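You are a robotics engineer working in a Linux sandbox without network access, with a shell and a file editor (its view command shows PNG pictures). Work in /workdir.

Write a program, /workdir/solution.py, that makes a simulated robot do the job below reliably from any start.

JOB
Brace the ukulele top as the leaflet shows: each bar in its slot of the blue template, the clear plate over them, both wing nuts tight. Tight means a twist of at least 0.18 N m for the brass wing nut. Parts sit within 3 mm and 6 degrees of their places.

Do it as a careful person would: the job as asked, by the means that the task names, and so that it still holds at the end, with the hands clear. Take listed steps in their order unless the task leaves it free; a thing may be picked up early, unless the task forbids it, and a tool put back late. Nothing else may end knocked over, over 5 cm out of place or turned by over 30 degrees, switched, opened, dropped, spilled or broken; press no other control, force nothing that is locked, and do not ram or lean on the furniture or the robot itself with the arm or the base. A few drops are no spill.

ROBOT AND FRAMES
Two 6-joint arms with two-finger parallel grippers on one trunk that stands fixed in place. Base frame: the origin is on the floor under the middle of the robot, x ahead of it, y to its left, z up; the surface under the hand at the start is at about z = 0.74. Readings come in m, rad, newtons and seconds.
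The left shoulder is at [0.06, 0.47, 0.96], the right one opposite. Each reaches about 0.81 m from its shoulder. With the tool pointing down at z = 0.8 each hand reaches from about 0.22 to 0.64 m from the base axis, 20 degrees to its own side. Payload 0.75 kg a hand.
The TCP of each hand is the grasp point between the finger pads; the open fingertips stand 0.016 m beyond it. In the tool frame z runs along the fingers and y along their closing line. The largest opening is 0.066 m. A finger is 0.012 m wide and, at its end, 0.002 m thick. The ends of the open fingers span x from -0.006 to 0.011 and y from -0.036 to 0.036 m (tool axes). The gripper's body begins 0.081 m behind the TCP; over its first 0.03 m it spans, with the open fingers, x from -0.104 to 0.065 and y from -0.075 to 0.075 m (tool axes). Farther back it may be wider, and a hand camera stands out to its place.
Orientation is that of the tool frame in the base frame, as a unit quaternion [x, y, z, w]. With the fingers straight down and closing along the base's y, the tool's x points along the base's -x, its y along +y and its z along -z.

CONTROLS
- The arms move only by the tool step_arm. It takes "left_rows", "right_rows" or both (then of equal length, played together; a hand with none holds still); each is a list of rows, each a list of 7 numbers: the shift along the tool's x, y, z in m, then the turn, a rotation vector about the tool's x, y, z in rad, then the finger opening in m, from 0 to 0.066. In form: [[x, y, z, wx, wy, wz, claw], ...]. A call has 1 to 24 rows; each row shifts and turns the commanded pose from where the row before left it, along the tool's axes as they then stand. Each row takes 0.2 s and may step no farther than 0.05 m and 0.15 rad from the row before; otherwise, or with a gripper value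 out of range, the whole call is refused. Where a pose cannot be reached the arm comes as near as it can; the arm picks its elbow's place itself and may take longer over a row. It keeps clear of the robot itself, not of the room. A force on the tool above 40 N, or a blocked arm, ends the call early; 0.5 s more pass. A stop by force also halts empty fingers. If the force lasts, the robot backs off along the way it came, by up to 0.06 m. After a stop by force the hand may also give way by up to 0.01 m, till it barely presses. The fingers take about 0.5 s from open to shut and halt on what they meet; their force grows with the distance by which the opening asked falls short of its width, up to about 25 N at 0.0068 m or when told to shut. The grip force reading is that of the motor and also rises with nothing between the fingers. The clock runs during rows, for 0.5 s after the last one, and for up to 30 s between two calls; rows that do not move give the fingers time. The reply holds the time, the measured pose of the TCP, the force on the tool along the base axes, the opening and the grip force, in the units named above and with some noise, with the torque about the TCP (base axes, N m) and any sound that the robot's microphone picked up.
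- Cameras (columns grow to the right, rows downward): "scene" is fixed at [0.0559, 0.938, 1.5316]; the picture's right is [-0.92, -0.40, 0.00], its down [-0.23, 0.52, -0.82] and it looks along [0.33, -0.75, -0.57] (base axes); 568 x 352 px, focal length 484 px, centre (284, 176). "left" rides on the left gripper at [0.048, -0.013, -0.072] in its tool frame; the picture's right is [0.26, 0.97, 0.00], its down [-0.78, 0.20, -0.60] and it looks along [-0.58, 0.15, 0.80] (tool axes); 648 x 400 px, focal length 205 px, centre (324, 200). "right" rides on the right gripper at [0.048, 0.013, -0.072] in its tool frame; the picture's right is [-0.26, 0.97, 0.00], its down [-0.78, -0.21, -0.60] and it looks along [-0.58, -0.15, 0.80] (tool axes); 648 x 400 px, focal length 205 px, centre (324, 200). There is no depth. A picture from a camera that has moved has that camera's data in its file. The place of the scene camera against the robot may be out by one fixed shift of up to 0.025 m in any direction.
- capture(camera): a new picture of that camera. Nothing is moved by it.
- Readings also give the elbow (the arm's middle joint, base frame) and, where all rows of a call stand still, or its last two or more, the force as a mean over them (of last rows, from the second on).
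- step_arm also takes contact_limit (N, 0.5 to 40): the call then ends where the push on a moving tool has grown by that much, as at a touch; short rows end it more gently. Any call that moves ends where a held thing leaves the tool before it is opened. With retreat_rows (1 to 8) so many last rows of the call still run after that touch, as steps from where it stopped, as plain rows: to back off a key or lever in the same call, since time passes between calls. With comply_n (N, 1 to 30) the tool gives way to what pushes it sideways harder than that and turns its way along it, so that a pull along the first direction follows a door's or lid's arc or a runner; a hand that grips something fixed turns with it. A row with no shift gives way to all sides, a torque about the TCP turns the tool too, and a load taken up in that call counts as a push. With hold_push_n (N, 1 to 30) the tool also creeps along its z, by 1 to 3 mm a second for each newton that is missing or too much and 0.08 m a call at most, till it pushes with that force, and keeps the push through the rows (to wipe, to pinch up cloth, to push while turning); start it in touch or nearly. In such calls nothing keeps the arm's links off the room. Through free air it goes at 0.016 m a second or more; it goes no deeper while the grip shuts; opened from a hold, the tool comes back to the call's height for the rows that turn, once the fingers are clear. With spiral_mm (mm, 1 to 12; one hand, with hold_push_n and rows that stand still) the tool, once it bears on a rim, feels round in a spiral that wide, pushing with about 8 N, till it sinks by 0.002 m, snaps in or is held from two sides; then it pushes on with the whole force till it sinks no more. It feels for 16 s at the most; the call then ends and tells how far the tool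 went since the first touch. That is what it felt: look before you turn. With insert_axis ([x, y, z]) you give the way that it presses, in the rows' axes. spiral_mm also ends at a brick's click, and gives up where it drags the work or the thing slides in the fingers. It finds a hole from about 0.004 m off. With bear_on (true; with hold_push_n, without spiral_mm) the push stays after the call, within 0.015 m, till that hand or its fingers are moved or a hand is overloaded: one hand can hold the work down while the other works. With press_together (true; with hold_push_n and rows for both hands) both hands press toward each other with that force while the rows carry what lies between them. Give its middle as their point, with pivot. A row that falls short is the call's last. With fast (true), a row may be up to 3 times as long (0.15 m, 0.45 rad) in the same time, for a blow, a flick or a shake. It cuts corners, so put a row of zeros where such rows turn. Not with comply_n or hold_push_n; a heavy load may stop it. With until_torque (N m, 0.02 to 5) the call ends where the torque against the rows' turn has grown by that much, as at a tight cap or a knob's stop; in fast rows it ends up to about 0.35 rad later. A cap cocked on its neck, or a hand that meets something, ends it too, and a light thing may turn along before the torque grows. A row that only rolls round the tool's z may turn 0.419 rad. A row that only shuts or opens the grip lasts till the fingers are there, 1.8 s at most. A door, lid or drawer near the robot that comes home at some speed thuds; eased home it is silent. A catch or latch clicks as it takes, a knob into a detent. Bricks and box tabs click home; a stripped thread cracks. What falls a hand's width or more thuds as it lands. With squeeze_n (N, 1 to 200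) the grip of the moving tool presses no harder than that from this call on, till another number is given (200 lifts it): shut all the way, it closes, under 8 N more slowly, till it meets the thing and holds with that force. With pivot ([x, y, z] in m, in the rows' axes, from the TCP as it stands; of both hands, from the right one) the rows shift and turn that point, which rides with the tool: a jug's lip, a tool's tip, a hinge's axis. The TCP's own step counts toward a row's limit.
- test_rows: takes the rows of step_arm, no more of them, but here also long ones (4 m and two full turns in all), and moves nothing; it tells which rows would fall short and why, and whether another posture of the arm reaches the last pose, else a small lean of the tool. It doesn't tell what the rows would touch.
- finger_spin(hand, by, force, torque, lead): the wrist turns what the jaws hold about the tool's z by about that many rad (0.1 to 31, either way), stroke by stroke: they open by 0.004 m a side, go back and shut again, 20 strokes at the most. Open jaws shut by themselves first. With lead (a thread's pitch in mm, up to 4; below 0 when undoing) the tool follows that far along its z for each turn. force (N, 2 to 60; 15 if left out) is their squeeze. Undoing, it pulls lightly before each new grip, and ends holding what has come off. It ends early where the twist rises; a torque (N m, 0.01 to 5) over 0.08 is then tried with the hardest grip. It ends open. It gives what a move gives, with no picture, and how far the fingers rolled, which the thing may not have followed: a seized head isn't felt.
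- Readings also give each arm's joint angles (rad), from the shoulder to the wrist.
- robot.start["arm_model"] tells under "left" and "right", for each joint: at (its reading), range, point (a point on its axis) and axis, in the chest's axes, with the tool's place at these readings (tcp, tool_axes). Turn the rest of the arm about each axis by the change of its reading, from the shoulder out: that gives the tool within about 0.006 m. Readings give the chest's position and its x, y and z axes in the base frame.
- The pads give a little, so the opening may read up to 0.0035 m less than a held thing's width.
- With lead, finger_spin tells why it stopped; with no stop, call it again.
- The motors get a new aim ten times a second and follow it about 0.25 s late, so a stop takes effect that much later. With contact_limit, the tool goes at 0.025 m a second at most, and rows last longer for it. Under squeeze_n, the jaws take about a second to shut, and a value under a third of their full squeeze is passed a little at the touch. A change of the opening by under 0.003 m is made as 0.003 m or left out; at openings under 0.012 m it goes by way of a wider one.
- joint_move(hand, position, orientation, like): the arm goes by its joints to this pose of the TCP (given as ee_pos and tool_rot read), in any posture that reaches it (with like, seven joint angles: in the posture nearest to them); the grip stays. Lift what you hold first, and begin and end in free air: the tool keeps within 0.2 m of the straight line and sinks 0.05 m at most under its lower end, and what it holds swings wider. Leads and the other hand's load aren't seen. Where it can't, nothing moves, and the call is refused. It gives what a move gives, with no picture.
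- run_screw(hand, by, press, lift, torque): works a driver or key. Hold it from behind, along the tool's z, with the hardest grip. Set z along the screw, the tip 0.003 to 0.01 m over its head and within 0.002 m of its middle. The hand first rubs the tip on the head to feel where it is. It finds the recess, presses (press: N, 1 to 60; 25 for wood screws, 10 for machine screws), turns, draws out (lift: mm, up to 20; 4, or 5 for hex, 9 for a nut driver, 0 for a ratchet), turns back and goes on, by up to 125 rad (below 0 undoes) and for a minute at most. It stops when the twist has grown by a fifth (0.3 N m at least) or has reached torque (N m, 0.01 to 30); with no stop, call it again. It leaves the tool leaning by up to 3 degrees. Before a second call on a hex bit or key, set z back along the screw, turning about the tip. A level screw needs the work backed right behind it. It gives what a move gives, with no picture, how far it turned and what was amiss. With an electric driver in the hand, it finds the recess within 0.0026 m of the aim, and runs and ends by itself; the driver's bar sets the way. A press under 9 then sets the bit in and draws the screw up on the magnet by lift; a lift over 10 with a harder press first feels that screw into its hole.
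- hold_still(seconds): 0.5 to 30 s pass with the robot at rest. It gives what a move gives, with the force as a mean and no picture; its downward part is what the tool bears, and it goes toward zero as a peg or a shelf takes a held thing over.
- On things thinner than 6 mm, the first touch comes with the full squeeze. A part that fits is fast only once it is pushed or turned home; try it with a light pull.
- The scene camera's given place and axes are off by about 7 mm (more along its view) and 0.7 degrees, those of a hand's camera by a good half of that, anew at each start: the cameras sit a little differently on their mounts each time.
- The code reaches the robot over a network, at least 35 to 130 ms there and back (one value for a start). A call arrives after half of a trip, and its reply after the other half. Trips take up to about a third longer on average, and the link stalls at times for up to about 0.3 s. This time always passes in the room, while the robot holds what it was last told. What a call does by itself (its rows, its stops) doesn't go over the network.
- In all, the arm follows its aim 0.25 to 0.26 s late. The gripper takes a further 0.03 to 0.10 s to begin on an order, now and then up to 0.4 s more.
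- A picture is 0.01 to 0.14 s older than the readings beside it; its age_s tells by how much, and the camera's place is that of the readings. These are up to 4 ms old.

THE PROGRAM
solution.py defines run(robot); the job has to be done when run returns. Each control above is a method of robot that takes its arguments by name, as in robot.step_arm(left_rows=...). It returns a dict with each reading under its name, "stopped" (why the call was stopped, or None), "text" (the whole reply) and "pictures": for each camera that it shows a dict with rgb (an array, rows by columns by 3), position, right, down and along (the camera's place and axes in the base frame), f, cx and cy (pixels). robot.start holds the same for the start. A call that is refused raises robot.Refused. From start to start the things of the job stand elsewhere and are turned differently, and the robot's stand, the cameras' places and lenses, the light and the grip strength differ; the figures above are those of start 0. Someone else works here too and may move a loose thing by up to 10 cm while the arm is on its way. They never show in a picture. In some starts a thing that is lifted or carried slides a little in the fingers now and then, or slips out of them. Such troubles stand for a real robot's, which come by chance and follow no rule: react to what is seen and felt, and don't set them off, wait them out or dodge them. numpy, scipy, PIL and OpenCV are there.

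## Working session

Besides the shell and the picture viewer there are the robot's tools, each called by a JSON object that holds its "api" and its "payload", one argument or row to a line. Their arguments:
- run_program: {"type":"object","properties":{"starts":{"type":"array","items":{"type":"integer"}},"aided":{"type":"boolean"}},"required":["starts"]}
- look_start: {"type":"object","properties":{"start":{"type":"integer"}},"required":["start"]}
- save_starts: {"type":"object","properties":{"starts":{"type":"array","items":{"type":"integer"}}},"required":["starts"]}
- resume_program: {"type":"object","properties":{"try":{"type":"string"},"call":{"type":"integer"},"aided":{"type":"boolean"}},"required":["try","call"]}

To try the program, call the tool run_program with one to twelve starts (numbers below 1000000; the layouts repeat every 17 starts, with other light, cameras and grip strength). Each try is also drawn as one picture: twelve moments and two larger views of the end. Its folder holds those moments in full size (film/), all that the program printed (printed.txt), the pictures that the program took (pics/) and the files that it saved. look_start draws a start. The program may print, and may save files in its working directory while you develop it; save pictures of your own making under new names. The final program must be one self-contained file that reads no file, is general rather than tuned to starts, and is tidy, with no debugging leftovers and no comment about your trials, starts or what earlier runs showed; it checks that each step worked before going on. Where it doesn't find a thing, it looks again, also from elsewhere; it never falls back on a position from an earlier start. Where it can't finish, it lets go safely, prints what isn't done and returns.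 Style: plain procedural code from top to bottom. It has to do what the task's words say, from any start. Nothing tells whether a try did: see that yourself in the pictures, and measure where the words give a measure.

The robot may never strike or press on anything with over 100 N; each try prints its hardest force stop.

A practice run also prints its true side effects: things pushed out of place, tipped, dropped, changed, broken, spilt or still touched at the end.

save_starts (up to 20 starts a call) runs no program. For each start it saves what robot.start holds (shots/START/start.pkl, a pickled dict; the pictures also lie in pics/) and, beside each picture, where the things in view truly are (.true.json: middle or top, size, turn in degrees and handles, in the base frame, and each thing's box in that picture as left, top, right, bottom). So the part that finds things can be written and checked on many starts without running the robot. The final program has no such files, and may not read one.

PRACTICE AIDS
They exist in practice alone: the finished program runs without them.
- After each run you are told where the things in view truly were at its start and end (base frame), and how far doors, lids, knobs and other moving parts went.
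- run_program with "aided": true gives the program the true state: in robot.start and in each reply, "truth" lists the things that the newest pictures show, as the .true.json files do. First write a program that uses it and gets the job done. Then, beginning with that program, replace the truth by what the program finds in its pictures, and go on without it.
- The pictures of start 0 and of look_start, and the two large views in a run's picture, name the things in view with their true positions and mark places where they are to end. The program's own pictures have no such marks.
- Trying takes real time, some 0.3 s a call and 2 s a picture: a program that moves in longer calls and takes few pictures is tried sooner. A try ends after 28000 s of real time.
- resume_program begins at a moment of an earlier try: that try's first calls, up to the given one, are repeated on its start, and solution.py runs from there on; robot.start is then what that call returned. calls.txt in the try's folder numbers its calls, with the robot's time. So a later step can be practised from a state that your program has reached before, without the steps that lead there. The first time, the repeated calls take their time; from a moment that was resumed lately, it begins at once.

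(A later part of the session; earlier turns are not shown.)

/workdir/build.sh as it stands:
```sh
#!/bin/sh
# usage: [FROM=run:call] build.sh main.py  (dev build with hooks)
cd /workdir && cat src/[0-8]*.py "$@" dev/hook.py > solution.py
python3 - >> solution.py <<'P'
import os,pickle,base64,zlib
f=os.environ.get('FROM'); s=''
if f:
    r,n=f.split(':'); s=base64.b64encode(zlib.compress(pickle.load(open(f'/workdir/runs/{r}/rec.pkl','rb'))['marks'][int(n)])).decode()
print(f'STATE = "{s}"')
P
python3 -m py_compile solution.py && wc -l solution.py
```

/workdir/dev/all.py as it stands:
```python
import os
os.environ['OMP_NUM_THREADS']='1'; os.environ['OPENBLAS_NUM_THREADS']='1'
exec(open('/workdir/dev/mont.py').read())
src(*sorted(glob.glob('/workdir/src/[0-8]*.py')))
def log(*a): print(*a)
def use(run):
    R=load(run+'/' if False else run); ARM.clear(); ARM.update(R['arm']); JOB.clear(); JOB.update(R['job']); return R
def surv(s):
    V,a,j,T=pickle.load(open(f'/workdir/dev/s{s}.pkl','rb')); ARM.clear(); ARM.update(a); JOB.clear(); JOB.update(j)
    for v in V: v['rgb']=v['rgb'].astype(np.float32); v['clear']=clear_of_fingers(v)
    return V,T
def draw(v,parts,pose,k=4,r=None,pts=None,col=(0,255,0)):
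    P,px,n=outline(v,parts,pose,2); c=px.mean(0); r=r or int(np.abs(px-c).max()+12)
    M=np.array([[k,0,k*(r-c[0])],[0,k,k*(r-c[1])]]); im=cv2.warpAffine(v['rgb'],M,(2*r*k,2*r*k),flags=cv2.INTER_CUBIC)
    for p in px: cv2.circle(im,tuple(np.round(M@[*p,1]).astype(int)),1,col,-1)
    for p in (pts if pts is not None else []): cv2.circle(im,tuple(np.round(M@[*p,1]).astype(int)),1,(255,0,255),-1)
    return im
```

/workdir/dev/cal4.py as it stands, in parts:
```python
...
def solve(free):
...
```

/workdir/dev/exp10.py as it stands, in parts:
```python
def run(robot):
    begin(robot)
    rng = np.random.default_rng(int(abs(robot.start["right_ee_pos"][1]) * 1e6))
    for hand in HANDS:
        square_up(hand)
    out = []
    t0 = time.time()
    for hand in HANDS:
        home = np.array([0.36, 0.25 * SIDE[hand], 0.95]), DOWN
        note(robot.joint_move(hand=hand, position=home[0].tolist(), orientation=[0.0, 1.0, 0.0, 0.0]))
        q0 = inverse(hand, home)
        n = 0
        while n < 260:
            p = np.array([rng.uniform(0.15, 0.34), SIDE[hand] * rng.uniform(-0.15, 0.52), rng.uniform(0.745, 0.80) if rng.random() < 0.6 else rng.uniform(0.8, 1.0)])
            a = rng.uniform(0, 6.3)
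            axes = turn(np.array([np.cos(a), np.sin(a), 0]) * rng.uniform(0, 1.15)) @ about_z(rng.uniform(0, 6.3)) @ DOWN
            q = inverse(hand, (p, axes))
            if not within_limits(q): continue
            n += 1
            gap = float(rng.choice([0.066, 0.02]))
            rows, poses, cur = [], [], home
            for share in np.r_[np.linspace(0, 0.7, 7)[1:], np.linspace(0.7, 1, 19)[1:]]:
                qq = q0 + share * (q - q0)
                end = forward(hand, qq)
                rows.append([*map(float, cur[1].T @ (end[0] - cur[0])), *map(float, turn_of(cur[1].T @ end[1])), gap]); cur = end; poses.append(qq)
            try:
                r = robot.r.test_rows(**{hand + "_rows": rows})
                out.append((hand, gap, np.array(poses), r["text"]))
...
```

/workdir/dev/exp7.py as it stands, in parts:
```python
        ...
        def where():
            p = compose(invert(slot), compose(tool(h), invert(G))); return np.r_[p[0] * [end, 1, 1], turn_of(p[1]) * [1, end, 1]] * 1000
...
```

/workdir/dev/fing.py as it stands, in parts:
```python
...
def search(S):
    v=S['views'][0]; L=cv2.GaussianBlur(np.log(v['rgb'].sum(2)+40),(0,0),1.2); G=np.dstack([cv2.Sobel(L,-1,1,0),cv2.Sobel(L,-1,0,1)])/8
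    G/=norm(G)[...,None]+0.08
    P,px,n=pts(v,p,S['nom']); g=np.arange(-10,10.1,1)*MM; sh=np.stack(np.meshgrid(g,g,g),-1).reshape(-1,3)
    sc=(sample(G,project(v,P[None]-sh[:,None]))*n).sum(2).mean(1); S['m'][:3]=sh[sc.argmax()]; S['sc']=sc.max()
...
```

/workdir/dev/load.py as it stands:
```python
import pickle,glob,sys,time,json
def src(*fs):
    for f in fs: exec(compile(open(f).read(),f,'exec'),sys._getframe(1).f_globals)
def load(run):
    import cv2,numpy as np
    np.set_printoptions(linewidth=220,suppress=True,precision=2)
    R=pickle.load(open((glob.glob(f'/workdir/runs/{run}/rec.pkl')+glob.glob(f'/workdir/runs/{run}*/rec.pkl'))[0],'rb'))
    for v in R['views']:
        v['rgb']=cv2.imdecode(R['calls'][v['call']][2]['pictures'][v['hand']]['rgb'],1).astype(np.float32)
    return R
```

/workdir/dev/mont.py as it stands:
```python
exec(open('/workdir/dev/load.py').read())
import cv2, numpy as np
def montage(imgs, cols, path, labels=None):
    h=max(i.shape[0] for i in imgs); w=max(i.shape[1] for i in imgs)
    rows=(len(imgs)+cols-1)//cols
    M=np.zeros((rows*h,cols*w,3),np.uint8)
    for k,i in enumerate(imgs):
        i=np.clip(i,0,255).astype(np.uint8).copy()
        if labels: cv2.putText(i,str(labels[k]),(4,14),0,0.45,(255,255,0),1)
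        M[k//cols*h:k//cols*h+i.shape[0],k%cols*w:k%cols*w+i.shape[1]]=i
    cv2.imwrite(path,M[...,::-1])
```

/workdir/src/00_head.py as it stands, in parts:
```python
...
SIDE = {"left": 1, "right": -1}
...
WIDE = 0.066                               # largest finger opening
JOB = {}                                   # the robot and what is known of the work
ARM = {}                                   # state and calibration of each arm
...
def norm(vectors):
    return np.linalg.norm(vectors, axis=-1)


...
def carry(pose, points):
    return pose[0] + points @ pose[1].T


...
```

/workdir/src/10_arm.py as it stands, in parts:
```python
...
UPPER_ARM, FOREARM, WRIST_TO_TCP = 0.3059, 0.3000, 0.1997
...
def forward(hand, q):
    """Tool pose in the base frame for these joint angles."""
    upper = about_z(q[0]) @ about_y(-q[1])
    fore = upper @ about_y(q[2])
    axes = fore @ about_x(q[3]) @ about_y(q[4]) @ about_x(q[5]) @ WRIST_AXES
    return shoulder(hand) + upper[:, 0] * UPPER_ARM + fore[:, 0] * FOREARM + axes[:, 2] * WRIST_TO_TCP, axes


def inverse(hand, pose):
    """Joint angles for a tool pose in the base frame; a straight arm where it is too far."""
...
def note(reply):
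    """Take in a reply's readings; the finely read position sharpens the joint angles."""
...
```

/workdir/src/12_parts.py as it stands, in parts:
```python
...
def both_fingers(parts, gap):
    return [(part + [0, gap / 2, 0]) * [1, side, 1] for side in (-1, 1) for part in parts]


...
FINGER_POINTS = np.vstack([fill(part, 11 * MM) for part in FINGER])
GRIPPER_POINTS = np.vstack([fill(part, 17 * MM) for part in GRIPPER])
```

```bash
cd /workdir && cat > dev/t24.py <<'E'
exec(open('dev/all.py').read())
def sd(pts,X=0.17,Z=0.83):
    o=np.stack([pts[...,0]-X,pts[...,2]-Z],-1); return norm(np.maximum(o,0))+np.minimum(o.max(-1),0)
np.set_printoptions(linewidth=220,suppress=True,precision=3)
for s in sys.argv[1:]:
    R=pickle.load(open(f'/workdir/runs/{s}/rec.pkl','rb')); ARM.clear(); ARM.update(R['arm']); JOB.clear(); JOB.update(R['job'])
    oks=[]
    for i,(n,k,o) in enumerate(R['calls']):
        if n!='step_arm': continue
        hand='left' if 'left_rows' in k else 'right'
        note(o); q=ARM[hand]['q']; p=forward(hand,q); gap=ARM[hand]['gap']
        f=lambda g: sd(carry(p,np.vstack(both_fingers([FINGER_POINTS],g)))).min()
        d=np.array([gap,f(gap),f(WIDE),sd(carry(p,GRIPPER_POINTS)).min()])*1000
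        if 'robot\'s body' in o.get('text',''): print(s,i+1,hand,d.round(1))
        elif d[2]<10: oks.append(d.round(1))
    print('ok',np.array(oks))
E
python3 dev/t24.py 017_start37 017_start39 017_start40 | cut -c1-260 | head -90
```

```text
017_start37 101 left [26.6 20.6  8.2 59.1]
017_start37 108 left [27.7 22.9  9.7 73.3]
017_start37 115 left [26.6 20.7  8.4 59.6]
017_start37 122 left [24.8 19.5  8.2 58. ]
017_start37 275 left [27.7 22.   7.9 74.9]
017_start37 290 left [27.7 21.6 10.3 65.1]
017_start37 305 left [27.7 19.7  8.4 73.2]
017_start37 320 left [26.6 19.3  8.9 62.4]
017_start37 587 left [65.2  7.9  7.5 56.9]
017_start37 588 left [65.2  8.6  8.3 61.2]
017_start37 589 left [65.2  8.1  7.7 64.3]
017_start37 590 left [65.2  7.6  7.2 64.4]
ok [[34.9 16.4  6.6 58.3]
 [27.7 22.4  9.3 72.9]
 [34.9 17.5  7.7 58.6]
 [24.8 18.6  7.2 57.5]
 [27.7 21.9  7.8 74.8]
 [27.7 21.2 10.  65. ]
 [27.7 19.4  8.  73. ]
 [34.6 16.9  8.7 62.3]
 [14.  21.  -1.1 53. ]
 [14.  19.  -2.7 38. ]
 [14.  18.4 -7.5 32.8]
 [14.  17.3 -8.6 28.3]
 [18.7 14.9 -8.7 28.2]
 [18.7 22.7  2.5 63.2]]
017_start39 846 right [ 9.2 70.7 58.9 12.5]
017_start39 850 right [ 9.2 69.3 57.5 12.2]
017_start39 854 right [ 9.2 68.4 56.4 12. ]
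017_start39 858 right [ 9.2 68.2 56.1 12.1]
017_start39 862 right [ 9.2 68.5 56.4 12.3]
ok []
017_start40 182 right [66.   7.7  7.7 83.7]
017_start40 187 right [66.   6.7  6.7 84.9]
017_start40 192 right [66.   5.5  5.5 85.6]
017_start40 197 right [66.   4.8  4.8 84.9]
017_start40 228 left [66.   4.1  4.1 49. ]
017_start40 233 left [66.   5.3  5.3 49.4]
017_start40 238 left [66.   4.6  4.6 51.6]
017_start40 243 left [66.   6.   6.  50.1]
017_start40 268 right [66.   4.9  4.9 84.7]
017_start40 289 right [66.   6.1  6.1 86.2]
017_start40 310 right [66.   5.1  5.1 86.1]
017_start40 335 right [66.   5.4  5.4 86. ]
017_start40 417 right [66.   3.4  3.4 33.7]
017_start40 422 right [66.   2.1  2.1 37.1]
017_start40 427 right [66.   3.1  3.1 36.1]
017_start40 432 right [66.   1.6  1.6 35.9]
017_start40 438 right [66.   1.1  1.1 36.5]
017_start40 443 right [66.   2.2  2.2 35.8]
017_start40 448 right [66.   2.3  2.3 36.1]
017_start40 453 right [66.   3.   3.  36.3]
ok [[66.   8.2  8.2 83.6]
 [66.   6.6  6.6 85. ]
 [66.   5.5  5.5 85.7]
 [66.   4.8  4.8 84.8]
 [66.   3.9  3.9 48.6]
 [66.   5.4  5.4 49.3]
 [66.   4.4  4.4 51.7]
 [66.   6.   6.  50.2]
 [66.   4.9  4.9 84.8]
 [66.   5.7  5.7 85.9]
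 [66.   5.   5.  86.1]
 [66.   5.4  5.4 86. ]
 [66.   3.5  3.5 33.8]
 [66.   2.1  2.1 37.1]
 [66.   3.2  3.2 36.2]
 [66.   1.6  1.6 36. ]
 [66.   1.2  1.2 36.6]
 [66.   2.3  2.3 35.9]
 [66.   1.7  1.7 36.4]
 [66.   3.1  3.1 36.2]]
```

```bash
cd /workdir && python3 - <<'E'
s=open('dev/exp10.py').read()
s=s.replace("rng.uniform(0.15, 0.34), SIDE[hand] * rng.uniform(-0.15, 0.52), rng.uniform(0.745, 0.80) if rng.random() < 0.6 else rng.uniform(0.8, 1.0)","rng.uniform(0.15, 0.25), SIDE[hand] * rng.uniform(0.3, 0.55), rng.uniform(0.745, 0.80) if rng.random() < 0.5 else rng.uniform(0.8, 0.92)")
s=s.replace("rng.uniform(0, 1.15)","rng.uniform(0, 0.8)")
s=s.replace("        q0 = inverse(hand, home)\n","        q0 = inverse(hand, home)\n        robot.step_arm(**{hand + '_rows': [[0,0,0,0,0,0,0.025]] * 3})\n").replace("gap = float(rng.choice([0.066, 0.02]))","gap = 0.025").replace("0.25 * SIDE[hand], 0.95","0.40 * SIDE[hand], 0.88")
open('dev/exp11.py','w').write(s)
E
./build.sh dev/exp11.py
```

```text
2086 solution.py
```

{"api": "run_program", "payload": {
  "starts": [3],
  "aided": true
}}

```text
start 3: the program ran to its end; ended at 93 s after 532 calls; force stops 0; side effects: none; picture: runs/019_start3/film.png
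truly, at the start (base frame, m): long cross bar middle [0.477, 0.391, 0.753], turned -118.0 degrees; short cross bar middle [0.205, 0.449, 0.751], turned -95.0 degrees; long brace middle [0.428, 0.373, 0.753], turned -90.0 degrees; long brace middle [0.383, 0.373, 0.753], turned -90.0 degrees; long brace middle [0.338, 0.373, 0.753], turned -90.0 degrees; short brace middle [0.222, 0.323, 0.753], turned 179.0 degrees; short brace middle [0.308, 0.371, 0.753], turned 89.0 degrees; clear clamping plate middle [0.488, 0.135, 0.76], turned -90.0 degrees; brass wing nut middle [0.466, -0.06, 0.755], turned -11.0 degrees; brass wing nut middle [0.313, -0.085, 0.755], turned -93.0 degrees; bracing jig middle [0.313, 0.135, 0.777], turned -90.0 degrees; green job board middle [0.373, 0.165, 0.743], turned -90.0 degrees; fretboard oil bottle middle [0.358, 0.475, 0.78], turned -90.0 degrees; wooden care kit middle [0.348, -0.25, 0.755], turned -90.0 degrees; fret wax bottle middle [0.283, 0.475, 0.766], turned -90.0 degrees; string cleaner bottle middle [0.428, 0.475, 0.782], turned -90.0 degrees
truly, at the end (base frame, m): long cross bar middle [0.477, 0.391, 0.753], turned -118.0 degrees; short cross bar middle [0.205, 0.449, 0.751], turned -95.0 degrees; long brace middle [0.428, 0.373, 0.753], turned -90.0 degrees; long brace middle [0.383, 0.373, 0.753], turned -90.0 degrees; long brace middle [0.338, 0.373, 0.753], turned -90.0 degrees; short brace middle [0.222, 0.323, 0.753], turned 179.0 degrees; short brace middle [0.308, 0.371, 0.753], turned 89.0 degrees; clear clamping plate middle [0.488, 0.135, 0.76], turned -90.0 degrees; brass wing nut middle [0.466, -0.06, 0.755], turned -11.0 degrees; brass wing nut middle [0.313, -0.085, 0.755], turned -93.0 degrees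; fret wax bottle middle [0.283, 0.475, 0.766], turned -90.0 degrees; fretboard oil bottle middle [0.358, 0.475, 0.78], turned -90.0 degrees; string cleaner bottle middle [0.428, 0.475, 0.782], turned -90.0 degrees; guitar polish bottle middle [0.503, 0.475, 0.79], turned -90.0 degrees; wooden care kit middle [0.348, -0.25, 0.755], turned -90.0 degrees; black foam pad middle [0.424, 0.721, 0.851]
520 238.4097023010254
```

```bash
cd /workdir && cat > dev/t25.py <<'E'
exec(open('dev/all.py').read())
import re
np.set_printoptions(precision=3,suppress=True,linewidth=200)
D=[]
for run,gap in (('018_start3',0.066),('018_start10',0.066),('019_start3',0.025)):
  for hand,_,Q,t in pickle.load(open(f'runs/{run}/probe.pkl','rb')):
    m=re.search(r'short: row (\d+)',t); k=int(m[1])-1 if m else 24
    for i in ([23] if k==24 else [k-1,k]):
        if i>=0:
            p=forward(hand,Q[i]); 
            D.append((carry(p,np.vstack(both_fingers([FINGER_POINTS],gap)))*[1,SIDE[hand],1],carry(p,GRIPPER_POINTS)*[1,SIDE[hand],1],i==k,gap,p[0]))
F=np.array([d[0] for d in D]);Gp=np.array([d[1] for d in D]);Y=np.array([d[2] for d in D]);G=np.array([d[3] for d in D]);P=np.array([d[4] for d in D])
def box(pts,lo,hi):
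    o=np.maximum(np.array(lo)-pts,pts-np.array(hi)); return (norm(np.maximum(o,0))+np.minimum(o.max(-1),0)).min(1)
df,dg=box(F,(-1,-1,0),(0.17,1,0.83)),box(Gp,(-1,-1,0),(0.17,1,0.83))
for g in (0.066,0.025):
    s=G==g; print(g,s.sum(),Y[s].sum(),'ok',np.sort(df[s&~Y])[:30:2],'fail',np.sort(np.minimum(df,dg)[s&Y])[::-1][:90:5])
near=(np.minimum(df,dg)>0.009)&(abs(P[:,1])>0.28)
print(near.sum(),Y[near].sum())
Fn,Gn,Yn=F[near][:,::2],Gp[near][:,::2],Y[near]
best=[]
for X in np.arange(0.14,0.2,0.005):
  for Z in np.arange(0.84,0.93,0.01):
    for w in (0.07,0.09,0.11):
        d=np.minimum(box(Fn,(-1,0.47-w,0),(X,0.47+w,Z)),box(Gn,(-1,0.47-w,0),(X,0.47+w,Z)))
        best.append((((d<0.007)!=Yn).sum(),X,Z,w))
print(np.array(sorted(best)[:6]))
best=[]
for R_ in np.arange(0.08,0.15,0.005):
  for Z in np.arange(0.84,0.93,0.01):
        def cy(p):
            o=np.stack([norm(p[...,:2]-[0.06,0.47])-R_,p[...,2]-Z],-1); return (norm(np.maximum(o,0))+np.minimum(o.max(-1),0)).min(1)
        d=np.minimum(cy(Fn),cy(Gn)); best.append((((d<0.007)!=Yn).sum(),R_,Z))
print(np.array(sorted(best)[:6]))
E
python3 dev/t25.py
```

```text
0.066 1354 314 ok [-0.001  0.002  0.003  0.003  0.004  0.004  0.005  0.005  0.005  0.005  0.005  0.006  0.006  0.006  0.006] fail [0.06  0.017 0.01  0.009 0.008 0.007 0.007 0.007 0.007 0.006 0.006 0.006 0.006 0.006 0.005 0.005 0.005 0.005]
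0.025 685 165 ok [-0.012 -0.004 -0.     0.     0.001  0.003  0.004  0.004  0.004  0.005  0.005  0.005  0.005  0.005  0.006] fail [0.068 0.044 0.031 0.02  0.019 0.014 0.013 0.01  0.008 0.007 0.006 0.006 0.005 0.005 0.005 0.004 0.004 0.004]
739 48
[[47.     0.14   0.87   0.07 ]
 [47.     0.145  0.88   0.07 ]
 [47.     0.15   0.87   0.07 ]
 [48.     0.14   0.84   0.07 ]
 [48.     0.14   0.84   0.09 ]
 [48.     0.14   0.84   0.11 ]]
[[42.     0.09   0.9  ]
 [43.     0.09   0.89 ]
 [44.     0.09   0.91 ]
 [44.     0.095  0.89 ]
 [44.     0.095  0.9  ]
 [45.     0.095  0.88 ]]
```

```bash
cd /workdir && cat >> dev/t25.py <<'E'
Qs=[]
for run,gap in (('018_start3',0.066),('018_start10',0.066),('019_start3',0.025)):
  for hand,_,Q,t in pickle.load(open(f'runs/{run}/probe.pkl','rb')):
    m=re.search(r'short: row (\d+)',t); k=int(m[1])-1 if m else 24
    for i in ([23] if k==24 else [k-1,k]):
        if i>=0: Qs.append(Q[i]*[SIDE[hand],1,1,SIDE[hand],1,SIDE[hand]])
Qs=np.array(Qs)
for i in np.where(near&Y)[0]:
    f=F[i]; g=Gp[i]; rf=norm(f[:,:2]-[0.06,0.47]); rg=norm(g[:,:2]-[0.06,0.47])
    print(G[i],P[i],Qs[i].round(2),'df %.3f dg %.3f'%(df[i],dg[i]),'finger',f[rf.argmin()],'r %.3f'%rf.min(),'grip',g[rg.argmin()],'r %.3f'%rg.min())
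E
sed -i 's/^print(np.array(sorted(best)\[:6\]))//' dev/t25.py; python3 dev/t25.py | tail -50 | cut -c1-200
```

```text
0.025 685 165 ok [-0.012 -0.004 -0.     0.     0.001  0.003  0.004  0.004  0.004  0.005  0.005  0.005  0.005  0.005  0.006] fail [0.068 0.044 0.031 0.02  0.019 0.014 0.013 0.01  0.008 0.007 0.006 0.00
739 48
0.066 [0.282 0.392 0.788] [ 0.2   1.13  2.43 -1.18  0.71 -2.19] df 0.063 dg 0.027 finger [0.233 0.47  0.81 ] r 0.173 grip [0.163 0.464 0.892] r 0.104
0.066 [ 0.205 -0.433  0.776] [ 0.36  0.87  2.25 -0.51  1.07 -2.3 ] df 0.021 dg 0.019 finger [0.191 0.459 0.749] r 0.132 grip [0.161 0.49  0.897] r 0.103
0.066 [ 0.236 -0.377  0.749] [-0.68  0.97  2.2   0.29  0.76  0.91] df 0.012 dg 0.012 finger [0.195 0.394 0.808] r 0.155 grip [0.2   0.386 0.849] r 0.163
0.066 [0.235 0.417 0.769] [ 0.24  0.99  2.31 -0.66  0.86 -2.41] df 0.046 dg 0.027 finger [0.216 0.488 0.777] r 0.157 grip [0.16  0.491 0.862] r 0.102
0.066 [0.27  0.344 0.769] [-0.82  1.15  2.39  0.93  0.43  2.59] df 0.018 dg 0.009 finger [0.188 0.331 0.813] r 0.189 grip [0.163 0.402 0.891] r 0.123
0.066 [0.177 0.451 0.909] [-0.31  1.53  2.25  0.09  1.49 -2.76] df 0.060 dg 0.123 finger [0.146 0.429 0.902] r 0.095 grip [0.15  0.466 1.046] r 0.090
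0.066 [0.207 0.48  0.848] [ 0.45  1.33  2.3  -0.3   1.19 -0.99] df 0.017 dg 0.062 finger [0.168 0.482 0.855] r 0.109 grip [0.181 0.494 0.951] r 0.124
0.066 [ 0.25  -0.291  0.767] [-0.94  0.97  2.03  0.32  0.87  0.37] df 0.020 dg 0.016 finger [0.191 0.299 0.827] r 0.215 grip [0.224 0.323 0.859] r 0.221
0.066 [ 0.203 -0.464  0.852] [-0.27  1.66  2.48  0.2   0.95  1.9 ] df 0.015 dg 0.097 finger [0.151 0.473 0.915] r 0.091 grip [0.15  0.469 0.944] r 0.090
0.066 [ 0.191 -0.455  0.884] [-0.09  1.4   2.22 -0.01  1.42 -1.39] df 0.041 dg 0.125 finger [0.153 0.456 0.894] r 0.094 grip [0.187 0.438 0.99 ] r 0.131
0.025 [0.228 0.416 0.782] [-0.37  1.3   2.45  0.1   0.55  1.68] df 0.019 dg 0.041 finger [0.189 0.415 0.827] r 0.140 grip [0.169 0.421 0.871] r 0.120
0.025 [0.236 0.371 0.776] [-0.51  1.29  2.47  0.01  0.37 -2.74] df 0.020 dg 0.026 finger [0.188 0.368 0.843] r 0.163 grip [0.149 0.438 0.909] r 0.095
0.025 [0.211 0.541 0.798] [ 0.35  1.35  2.44  0.12  0.69 -2.1 ] df 0.013 dg 0.058 finger [0.178 0.529 0.846] r 0.132 grip [0.166 0.514 0.89 ] r 0.115
0.025 [0.213 0.528 0.778] [-0.08  1.12  2.39  0.51  0.79 -2.26] df 0.019 dg 0.027 finger [0.192 0.484 0.814] r 0.133 grip [0.181 0.482 0.865] r 0.122
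0.025 [0.226 0.479 0.772] [ 0.21  1.19  2.41 -0.22  0.64 -2.28] df 0.031 dg 0.034 finger [0.201 0.465 0.835] r 0.141 grip [0.144 0.517 0.88 ] r 0.096
0.025 [0.214 0.477 0.788] [ 0.3   1.22  2.4  -0.28  0.78  2.1 ] df 0.017 dg 0.038 finger [0.189 0.478 0.838] r 0.129 grip [0.176 0.478 0.887] r 0.117
0.025 [0.208 0.451 0.782] [ 0.08  1.2   2.4  -0.23  0.76  2.21] df 0.013 dg 0.039 finger [0.182 0.454 0.835] r 0.123 grip [0.172 0.467 0.881] r 0.112
0.025 [0.271 0.356 0.78 ] [-0.87  1.14  2.33  0.82  0.64  0.16] df 0.042 dg 0.014 finger [0.224 0.375 0.831] r 0.190 grip [0.189 0.366 0.86 ] r 0.165
0.025 [0.222 0.449 0.789] [ 0.01  1.33  2.47 -0.2   0.62 -2.26] df 0.020 dg 0.049 finger [0.189 0.441 0.849] r 0.132 grip [0.141 0.505 0.89 ] r 0.089
0.025 [0.189 0.504 0.854] [ 0.7   1.39  2.36 -0.31  1.2  -0.63] df 0.013 dg 0.045 finger [0.161 0.511 0.907] r 0.109 grip [0.145 0.531 0.949] r 0.104
0.025 [0.171 0.397 0.856] [-0.78  1.63  2.45  0.15  1.05  1.25] df 0.011 dg 0.086 finger [0.148 0.411 0.905] r 0.106 grip [0.135 0.418 0.952] r 0.092
0.025 [0.18  0.522 0.863] [ 0.73  1.4   2.31 -0.21  1.27 -1.67] df 0.017 dg 0.073 finger [0.159 0.522 0.897] r 0.112 grip [0.15  0.538 0.964] r 0.113
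0.025 [0.18  0.457 0.892] [-0.09  1.42  2.24 -0.01  1.46 -1.65] df 0.041 dg 0.123 finger [0.159 0.459 0.889] r 0.099 grip [0.184 0.465 0.995] r 0.124
0.025 [0.169 0.418 0.898] [-0.45  1.82  2.41  0.    1.25  2.36] df 0.049 dg 0.138 finger [0.148 0.442 0.947] r 0.092 grip [0.086 0.398 1.01 ] r 0.076
0.025 [0.185 0.443 0.865] [-0.55  1.49  2.36  0.22  1.22  1.07] df 0.025 dg 0.075 finger [0.165 0.443 0.864] r 0.108 grip [0.158 0.441 0.969] r 0.102
0.025 [0.213 0.524 0.771] [ 0.63  1.03  2.27 -0.3   0.89 -0.18] df 0.010 dg 0.012 finger [0.189 0.527 0.78 ] r 0.140 grip [0.184 0.523 0.867] r 0.135
0.025 [0.242 0.468 0.798] [ 0.19  1.34  2.43 -0.3   0.66 -2.35] df 0.048 dg 0.054 finger [0.213 0.455 0.874] r 0.154 grip [0.146 0.497 0.897] r 0.090
0.025 [ 0.252 -0.371  0.778] [-0.4   1.26  2.42 -0.2   0.41 -2.75] df 0.041 dg 0.036 finger [0.215 0.367 0.847] r 0.186 grip [0.154 0.418 0.912] r 0.107
0.025 [ 0.211 -0.519  0.78 ] [-0.08  1.15  2.4   0.46  0.77  0.75] df 0.014 dg 0.028 finger [0.185 0.505 0.83 ] r 0.130 grip [0.172 0.495 0.877] r 0.115
0.025 [ 0.25  -0.322  0.792] [-1.01  1.05  2.12  0.52  0.95 -0.16] df 0.026 dg 0.013 finger [0.195 0.312 0.837] r 0.208 grip [0.193 0.333 0.873] r 0.190
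0.025 [ 0.224 -0.472  0.787] [ 0.35  1.21  2.4  -0.4   0.77 -1.16] df 0.020 dg 0.023 finger [0.19  0.497 0.829] r 0.133 grip [0.174 0.511 0.872] r 0.121
0.025 [ 0.183 -0.417  0.868] [-0.71  1.62  2.42  0.23  1.13 -1.85] df 0.024 dg 0.081 finger [0.148 0.409 0.913] r 0.107 grip [0.139 0.416 0.961] r 0.096
0.025 [ 0.254 -0.476  0.786] [-0.15  1.28  2.42  0.32  0.58  2.81] df 0.061 dg 0.049 finger [0.232 0.446 0.852] r 0.174 grip [0.158 0.455 0.884] r 0.099
0.025 [ 0.262 -0.389  0.768] [-0.62  1.2   2.45  0.76  0.39  0.22] df 0.040 dg 0.015 finger [0.214 0.41  0.817] r 0.165 grip [0.18  0.399 0.861] r 0.139
0.025 [ 0.187 -0.434  0.873] [-0.5   1.59  2.37  0.15  1.2   0.46] df 0.029 dg 0.107 finger [0.154 0.422 0.936] r 0.106 grip [0.156 0.45  0.967] r 0.098
0.025 [ 0.224 -0.369  0.797] [-0.04  1.19  2.39 -0.71  0.82 -2.4 ] df 0.044 dg 0.046 finger [0.22  0.432 0.826] r 0.164 grip [0.154 0.458 0.881] r 0.095
0.025 [ 0.237 -0.512  0.777] [ 0.65  1.1   2.33 -0.53  0.81  0.18] df 0.021 dg 0.014 finger [0.191 0.538 0.826] r 0.148 grip [0.183 0.518 0.862] r 0.132
0.025 [ 0.243 -0.431  0.788] [-0.19  1.34  2.47 -0.03  0.51 -2.63] df 0.035 dg 0.047 finger [0.202 0.416 0.859] r 0.152 grip [0.15  0.474 0.885] r 0.090
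0.025 [ 0.175 -0.432  0.901] [-0.64  1.73  2.37  0.2   1.33 -2.23] df 0.053 dg 0.112 finger [0.148 0.437 0.953] r 0.094 grip [0.131 0.427 0.998] r 0.083
0.025 [ 0.204 -0.449  0.763] [-0.03  1.12  2.4  -0.13  0.67 -2.34] df 0.011 dg 0.033 finger [0.181 0.437 0.816] r 0.125 grip [0.147 0.503 0.88 ] r 0.093
0.025 [ 0.204 -0.484  0.803] [ 0.26  1.3   2.41 -0.16  0.86 -1.19] df 0.012 dg 0.056 finger [0.181 0.478 0.856] r 0.121 grip [0.171 0.473 0.905] r 0.111
0.025 [ 0.183 -0.509  0.889] [ 0.81  1.6   2.38 -0.33  1.31  1.69] df 0.039 dg 0.088 finger [0.144 0.52  0.934] r 0.098 grip [0.127 0.531 0.978] r 0.091
0.025 [ 0.167 -0.436  0.916] [-0.58  2.12  2.49  0.16  1.27 -1.65] df 0.068 dg 0.145 finger [0.121 0.43  0.954] r 0.073 grip [0.102 0.443 0.997] r 0.050
0.025 [ 0.173 -0.406  0.873] [-0.76  1.58  2.37  0.17  1.21  1.96] df 0.022 dg 0.090 finger [0.151 0.416 0.927] r 0.105 grip [0.146 0.42  0.975] r 0.100
0.025 [ 0.227 -0.412  0.781] [ 0.17  1.17  2.45 -0.72  0.71 -1.06] df 0.021 dg 0.010 finger [0.193 0.452 0.836] r 0.134 grip [0.173 0.457 0.861] r 0.114
0.025 [ 0.231 -0.489  0.777] [ 0.48  1.15  2.38 -0.48  0.74 -0.67] df 0.028 dg 0.020 finger [0.199 0.486 0.828] r 0.140 grip [0.18  0.498 0.872] r 0.123
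0.025 [ 0.239 -0.332  0.753] [-0.71  1.07  2.26  0.13  0.55  1.15] df 0.028 dg 0.010 finger [0.216 0.362 0.8  ] r 0.190 grip [0.199 0.372 0.845] r 0.170
0.025 [ 0.194 -0.366  0.765] [-0.7   1.11  2.32  0.05  0.72  2.22] df 0.009 dg 0.023 finger [0.179 0.388 0.818] r 0.144 grip [0.114 0.349 0.88 ] r 0.133
```

```bash
cd /workdir && python3 - <<'E'
s=open('dev/t25.py').read()
s=s[:s.index('best=[]')]+s[s.index('Qs=[]'):s.index('for i in np.where(near&Y)')]
s+='''
A_=np.concatenate([F,Gp],1); r=norm(A_[...,:2]-[0.06,0.47]).min(1)
ok=(df>0.009)&(dg>0.012)
for lo,hi in ((0,2.2),(2.2,2.3),(2.3,2.36),(2.36,2.4),(2.4,2.44),(2.44,2.5)):
    print(lo,hi,[f"{(Y&m).sum()}/{m.sum()}" for a,b in ((0,0.09),(0.09,0.1),(0.1,0.11),(0.11,0.12),(0.12,0.125),(0.125,0.13),(0.13,0.14),(0.14,0.16),(0.16,1)) for m in [ok&(Qs[:,2]>lo)&(Qs[:,2]<=hi)&(r>a)&(r<=b)]])
for t in (0.009,0.012,0.015,0.018,0.021): print(t,(Y&(df>0.009)&(dg>t)&(r>0.127)).sum(),((df>0.009)&(dg>t)&(r>0.127)).sum())
'''
open('dev/t26.py','w').write(s)
E
python3 dev/t26.py | tail -11
```

```text
0 2.2 ['0/2', '0/2', '0/0', '0/5', '0/5', '0/3', '0/11', '0/39', '5/717']
2.2 2.3 ['0/3', '3/8', '1/9', '0/14', '0/5', '0/5', '1/24', '1/45', '0/40']
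2.3 2.36 ['0/2', '0/8', '3/12', '1/13', '0/5', '0/6', '2/15', '0/17', '1/8']
2.36 2.4 ['1/10', '4/13', '1/14', '0/9', '3/9', '0/4', '0/3', '0/7', '0/2']
2.4 2.44 ['1/15', '5/11', '2/11', '4/15', '0/5', '0/1', '0/4', '0/6', '0/1']
2.44 2.5 ['3/23', '3/24', '0/8', '2/16', '0/5', '0/1', '1/6', '0/3', '0/0']
0.009 16 978
0.012 11 960
0.015 4 937
0.018 1 917
0.021 1 899
```

```bash
cd /workdir && cat > dev/t27.py <<'E'
exec(open('dev/all.py').read())
R=pickle.load(open(f'/workdir/runs/017_start36/rec.pkl','rb')); ARM.clear(); ARM.update(R['arm']); JOB.clear(); JOB.update(R['job'])
np.set_printoptions(linewidth=220,suppress=True,precision=3)
for i in list(range(767,775))+[j for j,c in enumerate(R['calls']) if 'leant' in c[2].get('text','') and j>775]:
    n,k,o=R['calls'][i]
    if n!='step_arm': continue
    hand='left' if 'left_rows' in k else 'right'
    note(o); q=ARM[hand]['q']; p=forward(hand,q)
    print(i+1,hand,len(k[hand+'_rows']),'q',q,'tcp',p[0],'z',p[1][:,2],'wrist',p[0]-WRIST_TO_TCP*p[1][:,2],'elbow',np.array(o[hand+'_elbow']),'leant' in o['text'])
E
python3 dev/t27.py; ls runs/017_start36/film
```

```text
768 right 22 q [0.094 1.82  2.01  0.044 1.369 0.075] tcp [ 0.28 -0.44  1.  ] z [ 0.009  0.044 -0.999] wrist [ 0.278 -0.449  1.2  ] elbow [-0.016 -0.477  1.256] False
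769 left 24 q [-0.365  0.25   0.457  0.459  1.631 -0.222] tcp [0.597 0.359 0.801] z [-0.069  0.5   -0.863] wrist [0.611 0.259 0.974] elbow [0.337 0.364 1.036] False
771 left 15 q [ 0.065  0.299  0.499 -0.442  1.603  0.188] tcp [0.609 0.42  0.815] z [-0.182 -0.44  -0.879] wrist [0.645 0.508 0.99 ] elbow [0.352 0.489 1.05 ] True
773 left 14 q [ 0.071  0.309  0.394 -0.448  1.733  0.138] tcp [0.608 0.423 0.853] z [-0.206 -0.443 -0.873] wrist [0.649 0.512 1.028] elbow [0.35  0.491 1.053] True
774 left 11 q [-0.359  0.245  0.349 -0.552  1.806 -0.279] tcp [0.522 0.188 0.843] z [-0.477 -0.365 -0.799] wrist [0.617 0.261 1.003] elbow [0.338 0.366 1.034] False
784 left 16 q [ 0.067  0.319  0.537 -0.45   1.581  0.215] tcp [0.607 0.42  0.816] z [-0.176 -0.448 -0.877] wrist [0.642 0.509 0.991] elbow [0.35  0.489 1.056] True
00_0s.png
01_89s.png
02_155s.png
03_327s.png
04_638s.png
05_911s.png
06_1250s.png
07_1545s.png
08_2125s.png
09_2937s.png
10_3257s.png
11_3733s.png
```

View /workdir/runs/017_start36/film.png

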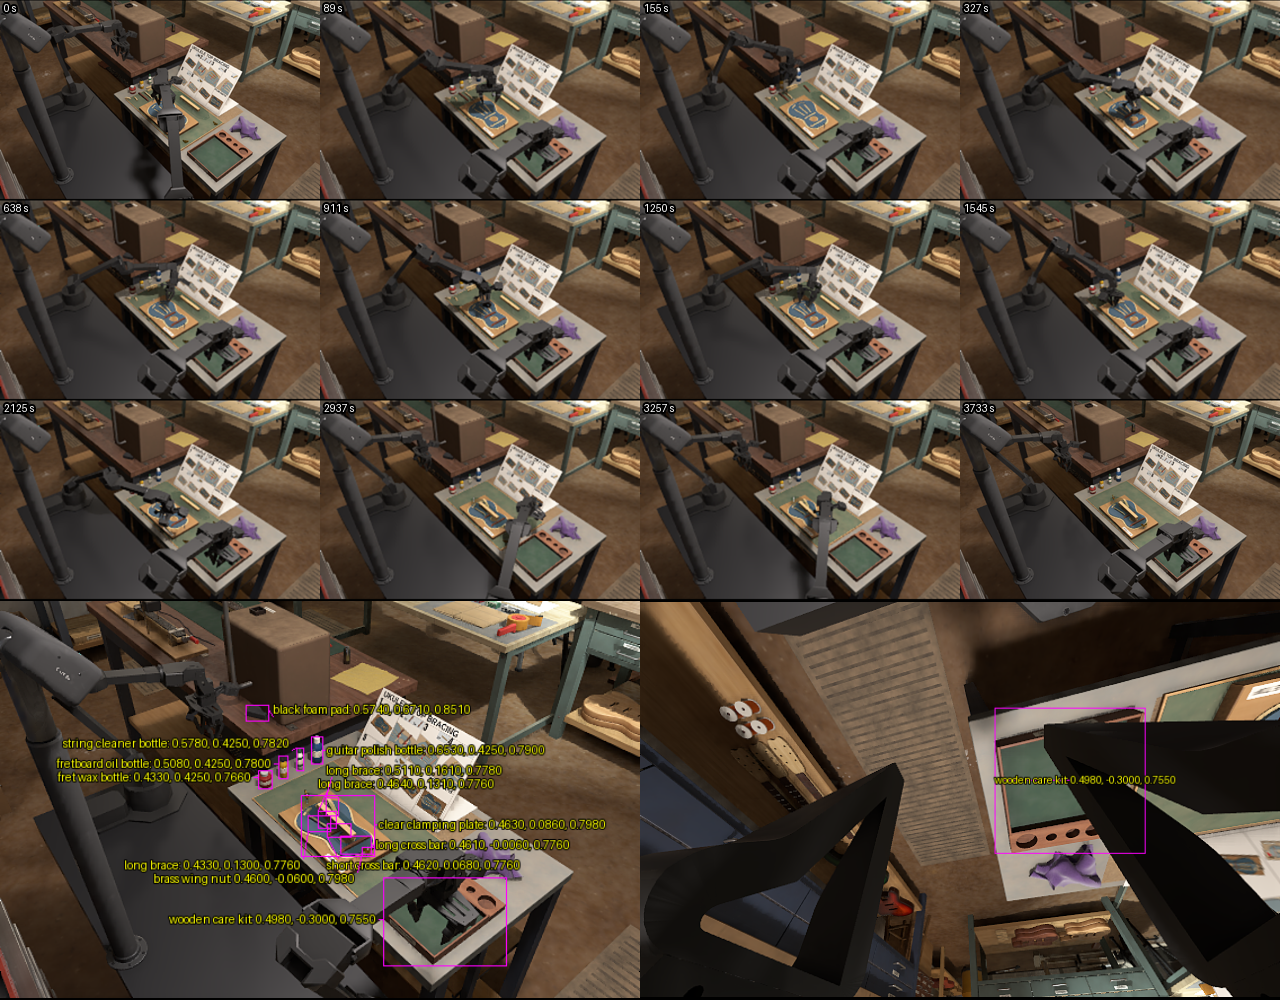

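```bash
cd /workdir && python3 - <<'E'
import pickle,glob,cv2,numpy as np,json
exec(open('dev/mont.py').read())
ims=[];lab=[]
for s in (2,3,4,15,19,44):
    try: S=pickle.load(open(f'shots/{s}/start.pkl','rb'))
    except: continue
    p=S['pictures']['scene']; T=json.load(open(glob.glob(f'shots/{s}/pics/*scene*.true.json')[0]))
    j=[t for t in (T if isinstance(T,list) else T['things']) if t['name']=='bracing jig']
    print(s,p['position'],j[0].get('centre') if j else None)
    ims.append(p['rgb']); lab.append(s)
montage(ims,2,'v/sc.png',lab)
E
```

```text
2 [-0.0617  0.8199  1.7174] [0.463, 0.085, 0.777]
3 [-0.2506  1.2133  1.9248] [0.313, 0.135, 0.777]
4 [ 0.2248 -0.6873  1.4914] [0.413, -0.115, 0.777]
15 [-0.0638  0.9267  1.543 ] [0.413, -0.015, 0.777]
19 [0.1166 0.7141 1.3902] [0.463, 0.085, 0.777]
44 [ 0.0346 -0.2841  1.5841] [0.313, 0.135, 0.777]
```

View /workdir/v/sc.png

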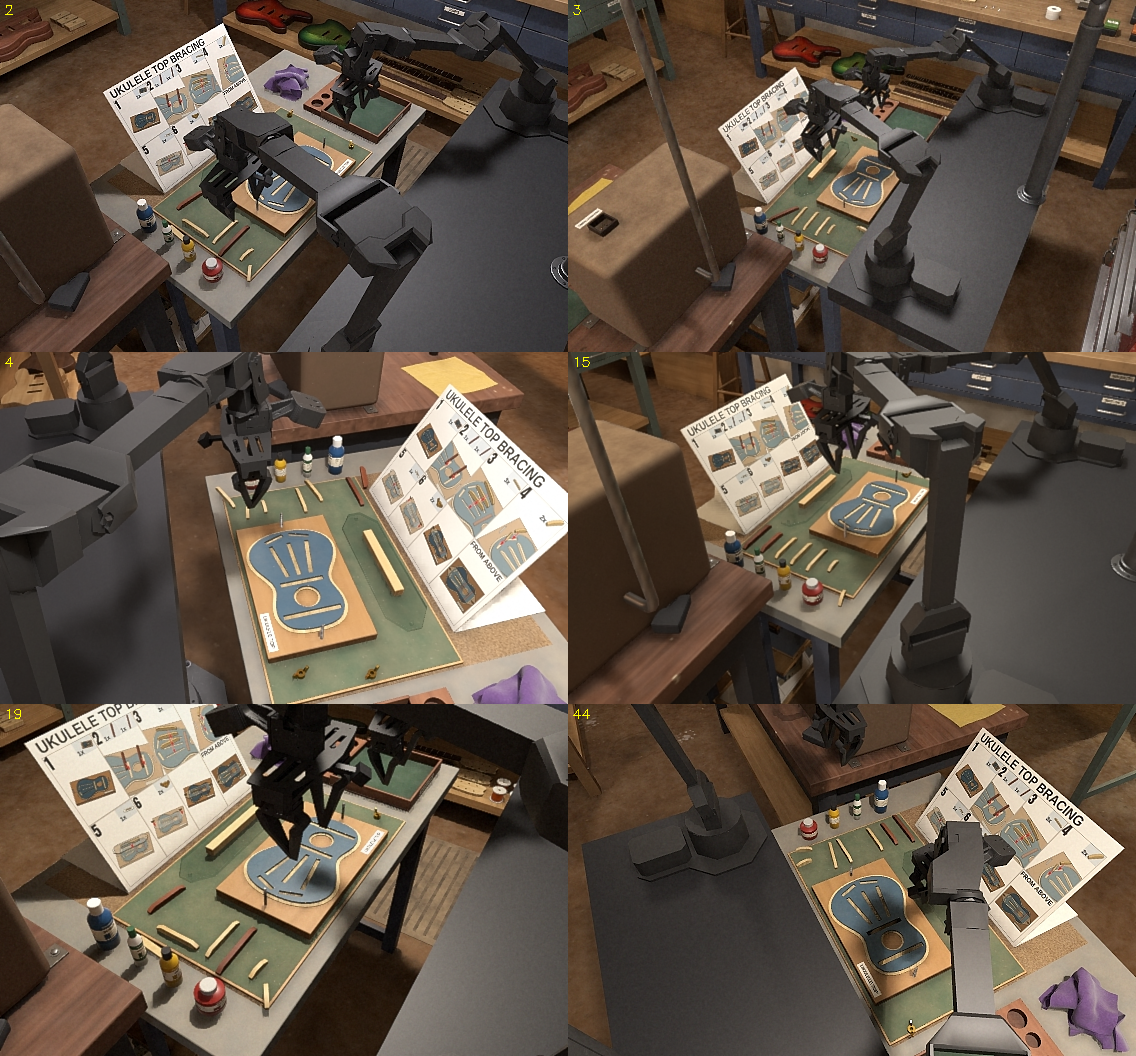

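```bash
cd /workdir && python3 - <<'E'
import pickle,numpy as np
np.set_printoptions(precision=3,suppress=True)
J={2:(0.463,0.085),3:(0.313,0.135),4:(0.413,-0.115),15:(0.413,-0.015),19:(0.463,0.085),44:(0.313,0.135)}
def ray(s,u,v):
    p=pickle.load(open(f'shots/{s}/start.pkl','rb'))['pictures']['scene']
    d=np.array(p['along'])+np.array(p['right'])*(u-p['cx'])/p['f']+np.array(p['down'])*(v-p['cy'])/p['f']
    return np.array(p['position'])-[*J[s],0.74],d/np.linalg.norm(d)
def onz(s,u,v,z):
    o,d=ray(s,u,v); return o+d*(z-o[2])/d[2]
def tri(*a):
    A=0;b=0
    for x in a:
        o,d=ray(*x); M=np.eye(3)-np.outer(d,d); A=A+M; b=b+M@o
    return np.linalg.solve(A,b)
print('bench corner',tri((2,170,268),(3,223,255),(15,204,230),(19,143,331)), onz(4,240,88,0.1),onz(44,225,82,0.1))
print('box bottom corners',onz(4,320,55,0.1),onz(4,378,48,0.1),onz(2,100,240,0.1),onz(3,178,255,0.1),onz(15,130,210,0.1))
print('box top corner',tri((2,66,152),(3,162,172),(15,110,115)))
print('rod foot',tri((2,38,300),(3,148,272),(15,85,255)))
E
```

```text
bench corner [-0.083  0.499  0.233] [-0.058  0.401  0.1  ] [-0.041  0.428  0.1  ]
box bottom corners [0.181 0.505 0.1  ] [0.349 0.502 0.1  ] [0.198 0.469 0.1  ] [0.099 0.49  0.1  ] [0.204 0.425 0.1  ]
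box top corner [0.101 0.491 0.418]
rod foot [0.022 0.66  0.28 ]
```

```bash
cd /workdir && cat > dev/t28.py <<'E'
import pickle,numpy as np,cv2
exec(open('dev/mont.py').read())
np.set_printoptions(precision=3,suppress=True)
J={2:(0.463,0.085),3:(0.313,0.135),4:(0.413,-0.115),15:(0.413,-0.015),19:(0.463,0.085),44:(0.313,0.135)}
def cam(s): return pickle.load(open(f'shots/{s}/start.pkl','rb'))['pictures']['scene']
def ray(s,u,v):
    p=cam(s)
    d=np.array(p['along'])+np.array(p['right'])*(u-p['cx'])/p['f']+np.array(p['down'])*(v-p['cy'])/p['f']
    return np.array(p['position'])-[*J[s],0.74],d/np.linalg.norm(d)
def onz(s,u,v,z):
    o,d=ray(s,u,v); return o+d*(z-o[2])/d[2]
def proj(s,P):
    p=cam(s); d=np.array(P)+[*J[s],0.74]-p['position']; z=d@p['along']; return np.array([p['cx']+p['f']*(d@p['right'])/z,p['cy']+p['f']*(d@p['down'])/z])
for z in (0.1,0.15,0.2): print(z,[onz(*a,z) for a in ((2,170,268),(3,223,255),(15,204,230),(19,143,331),(44,225,82))])
for s in (2,3,15): print(proj(s,(0.111,0.586,0.111)),proj(s,(0.19,0.34,0.1)))
E
python3 dev/t28.py
```

```text
0.1 [array([0.019, 0.425, 0.1  ]), array([-0.011,  0.429,  0.1  ]), array([0.026, 0.395, 0.1  ]), array([-0.047,  0.479,  0.1  ]), array([-0.041,  0.428,  0.1  ])]
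0.15 [array([-0.012,  0.442,  0.15 ]), array([-0.036,  0.459,  0.15 ]), array([-0.01 ,  0.434,  0.15 ]), array([-0.074,  0.492,  0.15 ]), array([-0.057,  0.371,  0.15 ])]
0.2 [array([-0.043,  0.46 ,  0.2  ]), array([-0.062,  0.489,  0.2  ]), array([-0.046,  0.473,  0.2  ]), array([-0.101,  0.506,  0.2  ]), array([-0.073,  0.314,  0.2  ])]
[ 78.209 295.557] [146.411 206.921]
[151.392 276.127] [184.901 209.049]
[104.022 272.414] [160.987 190.381]
```

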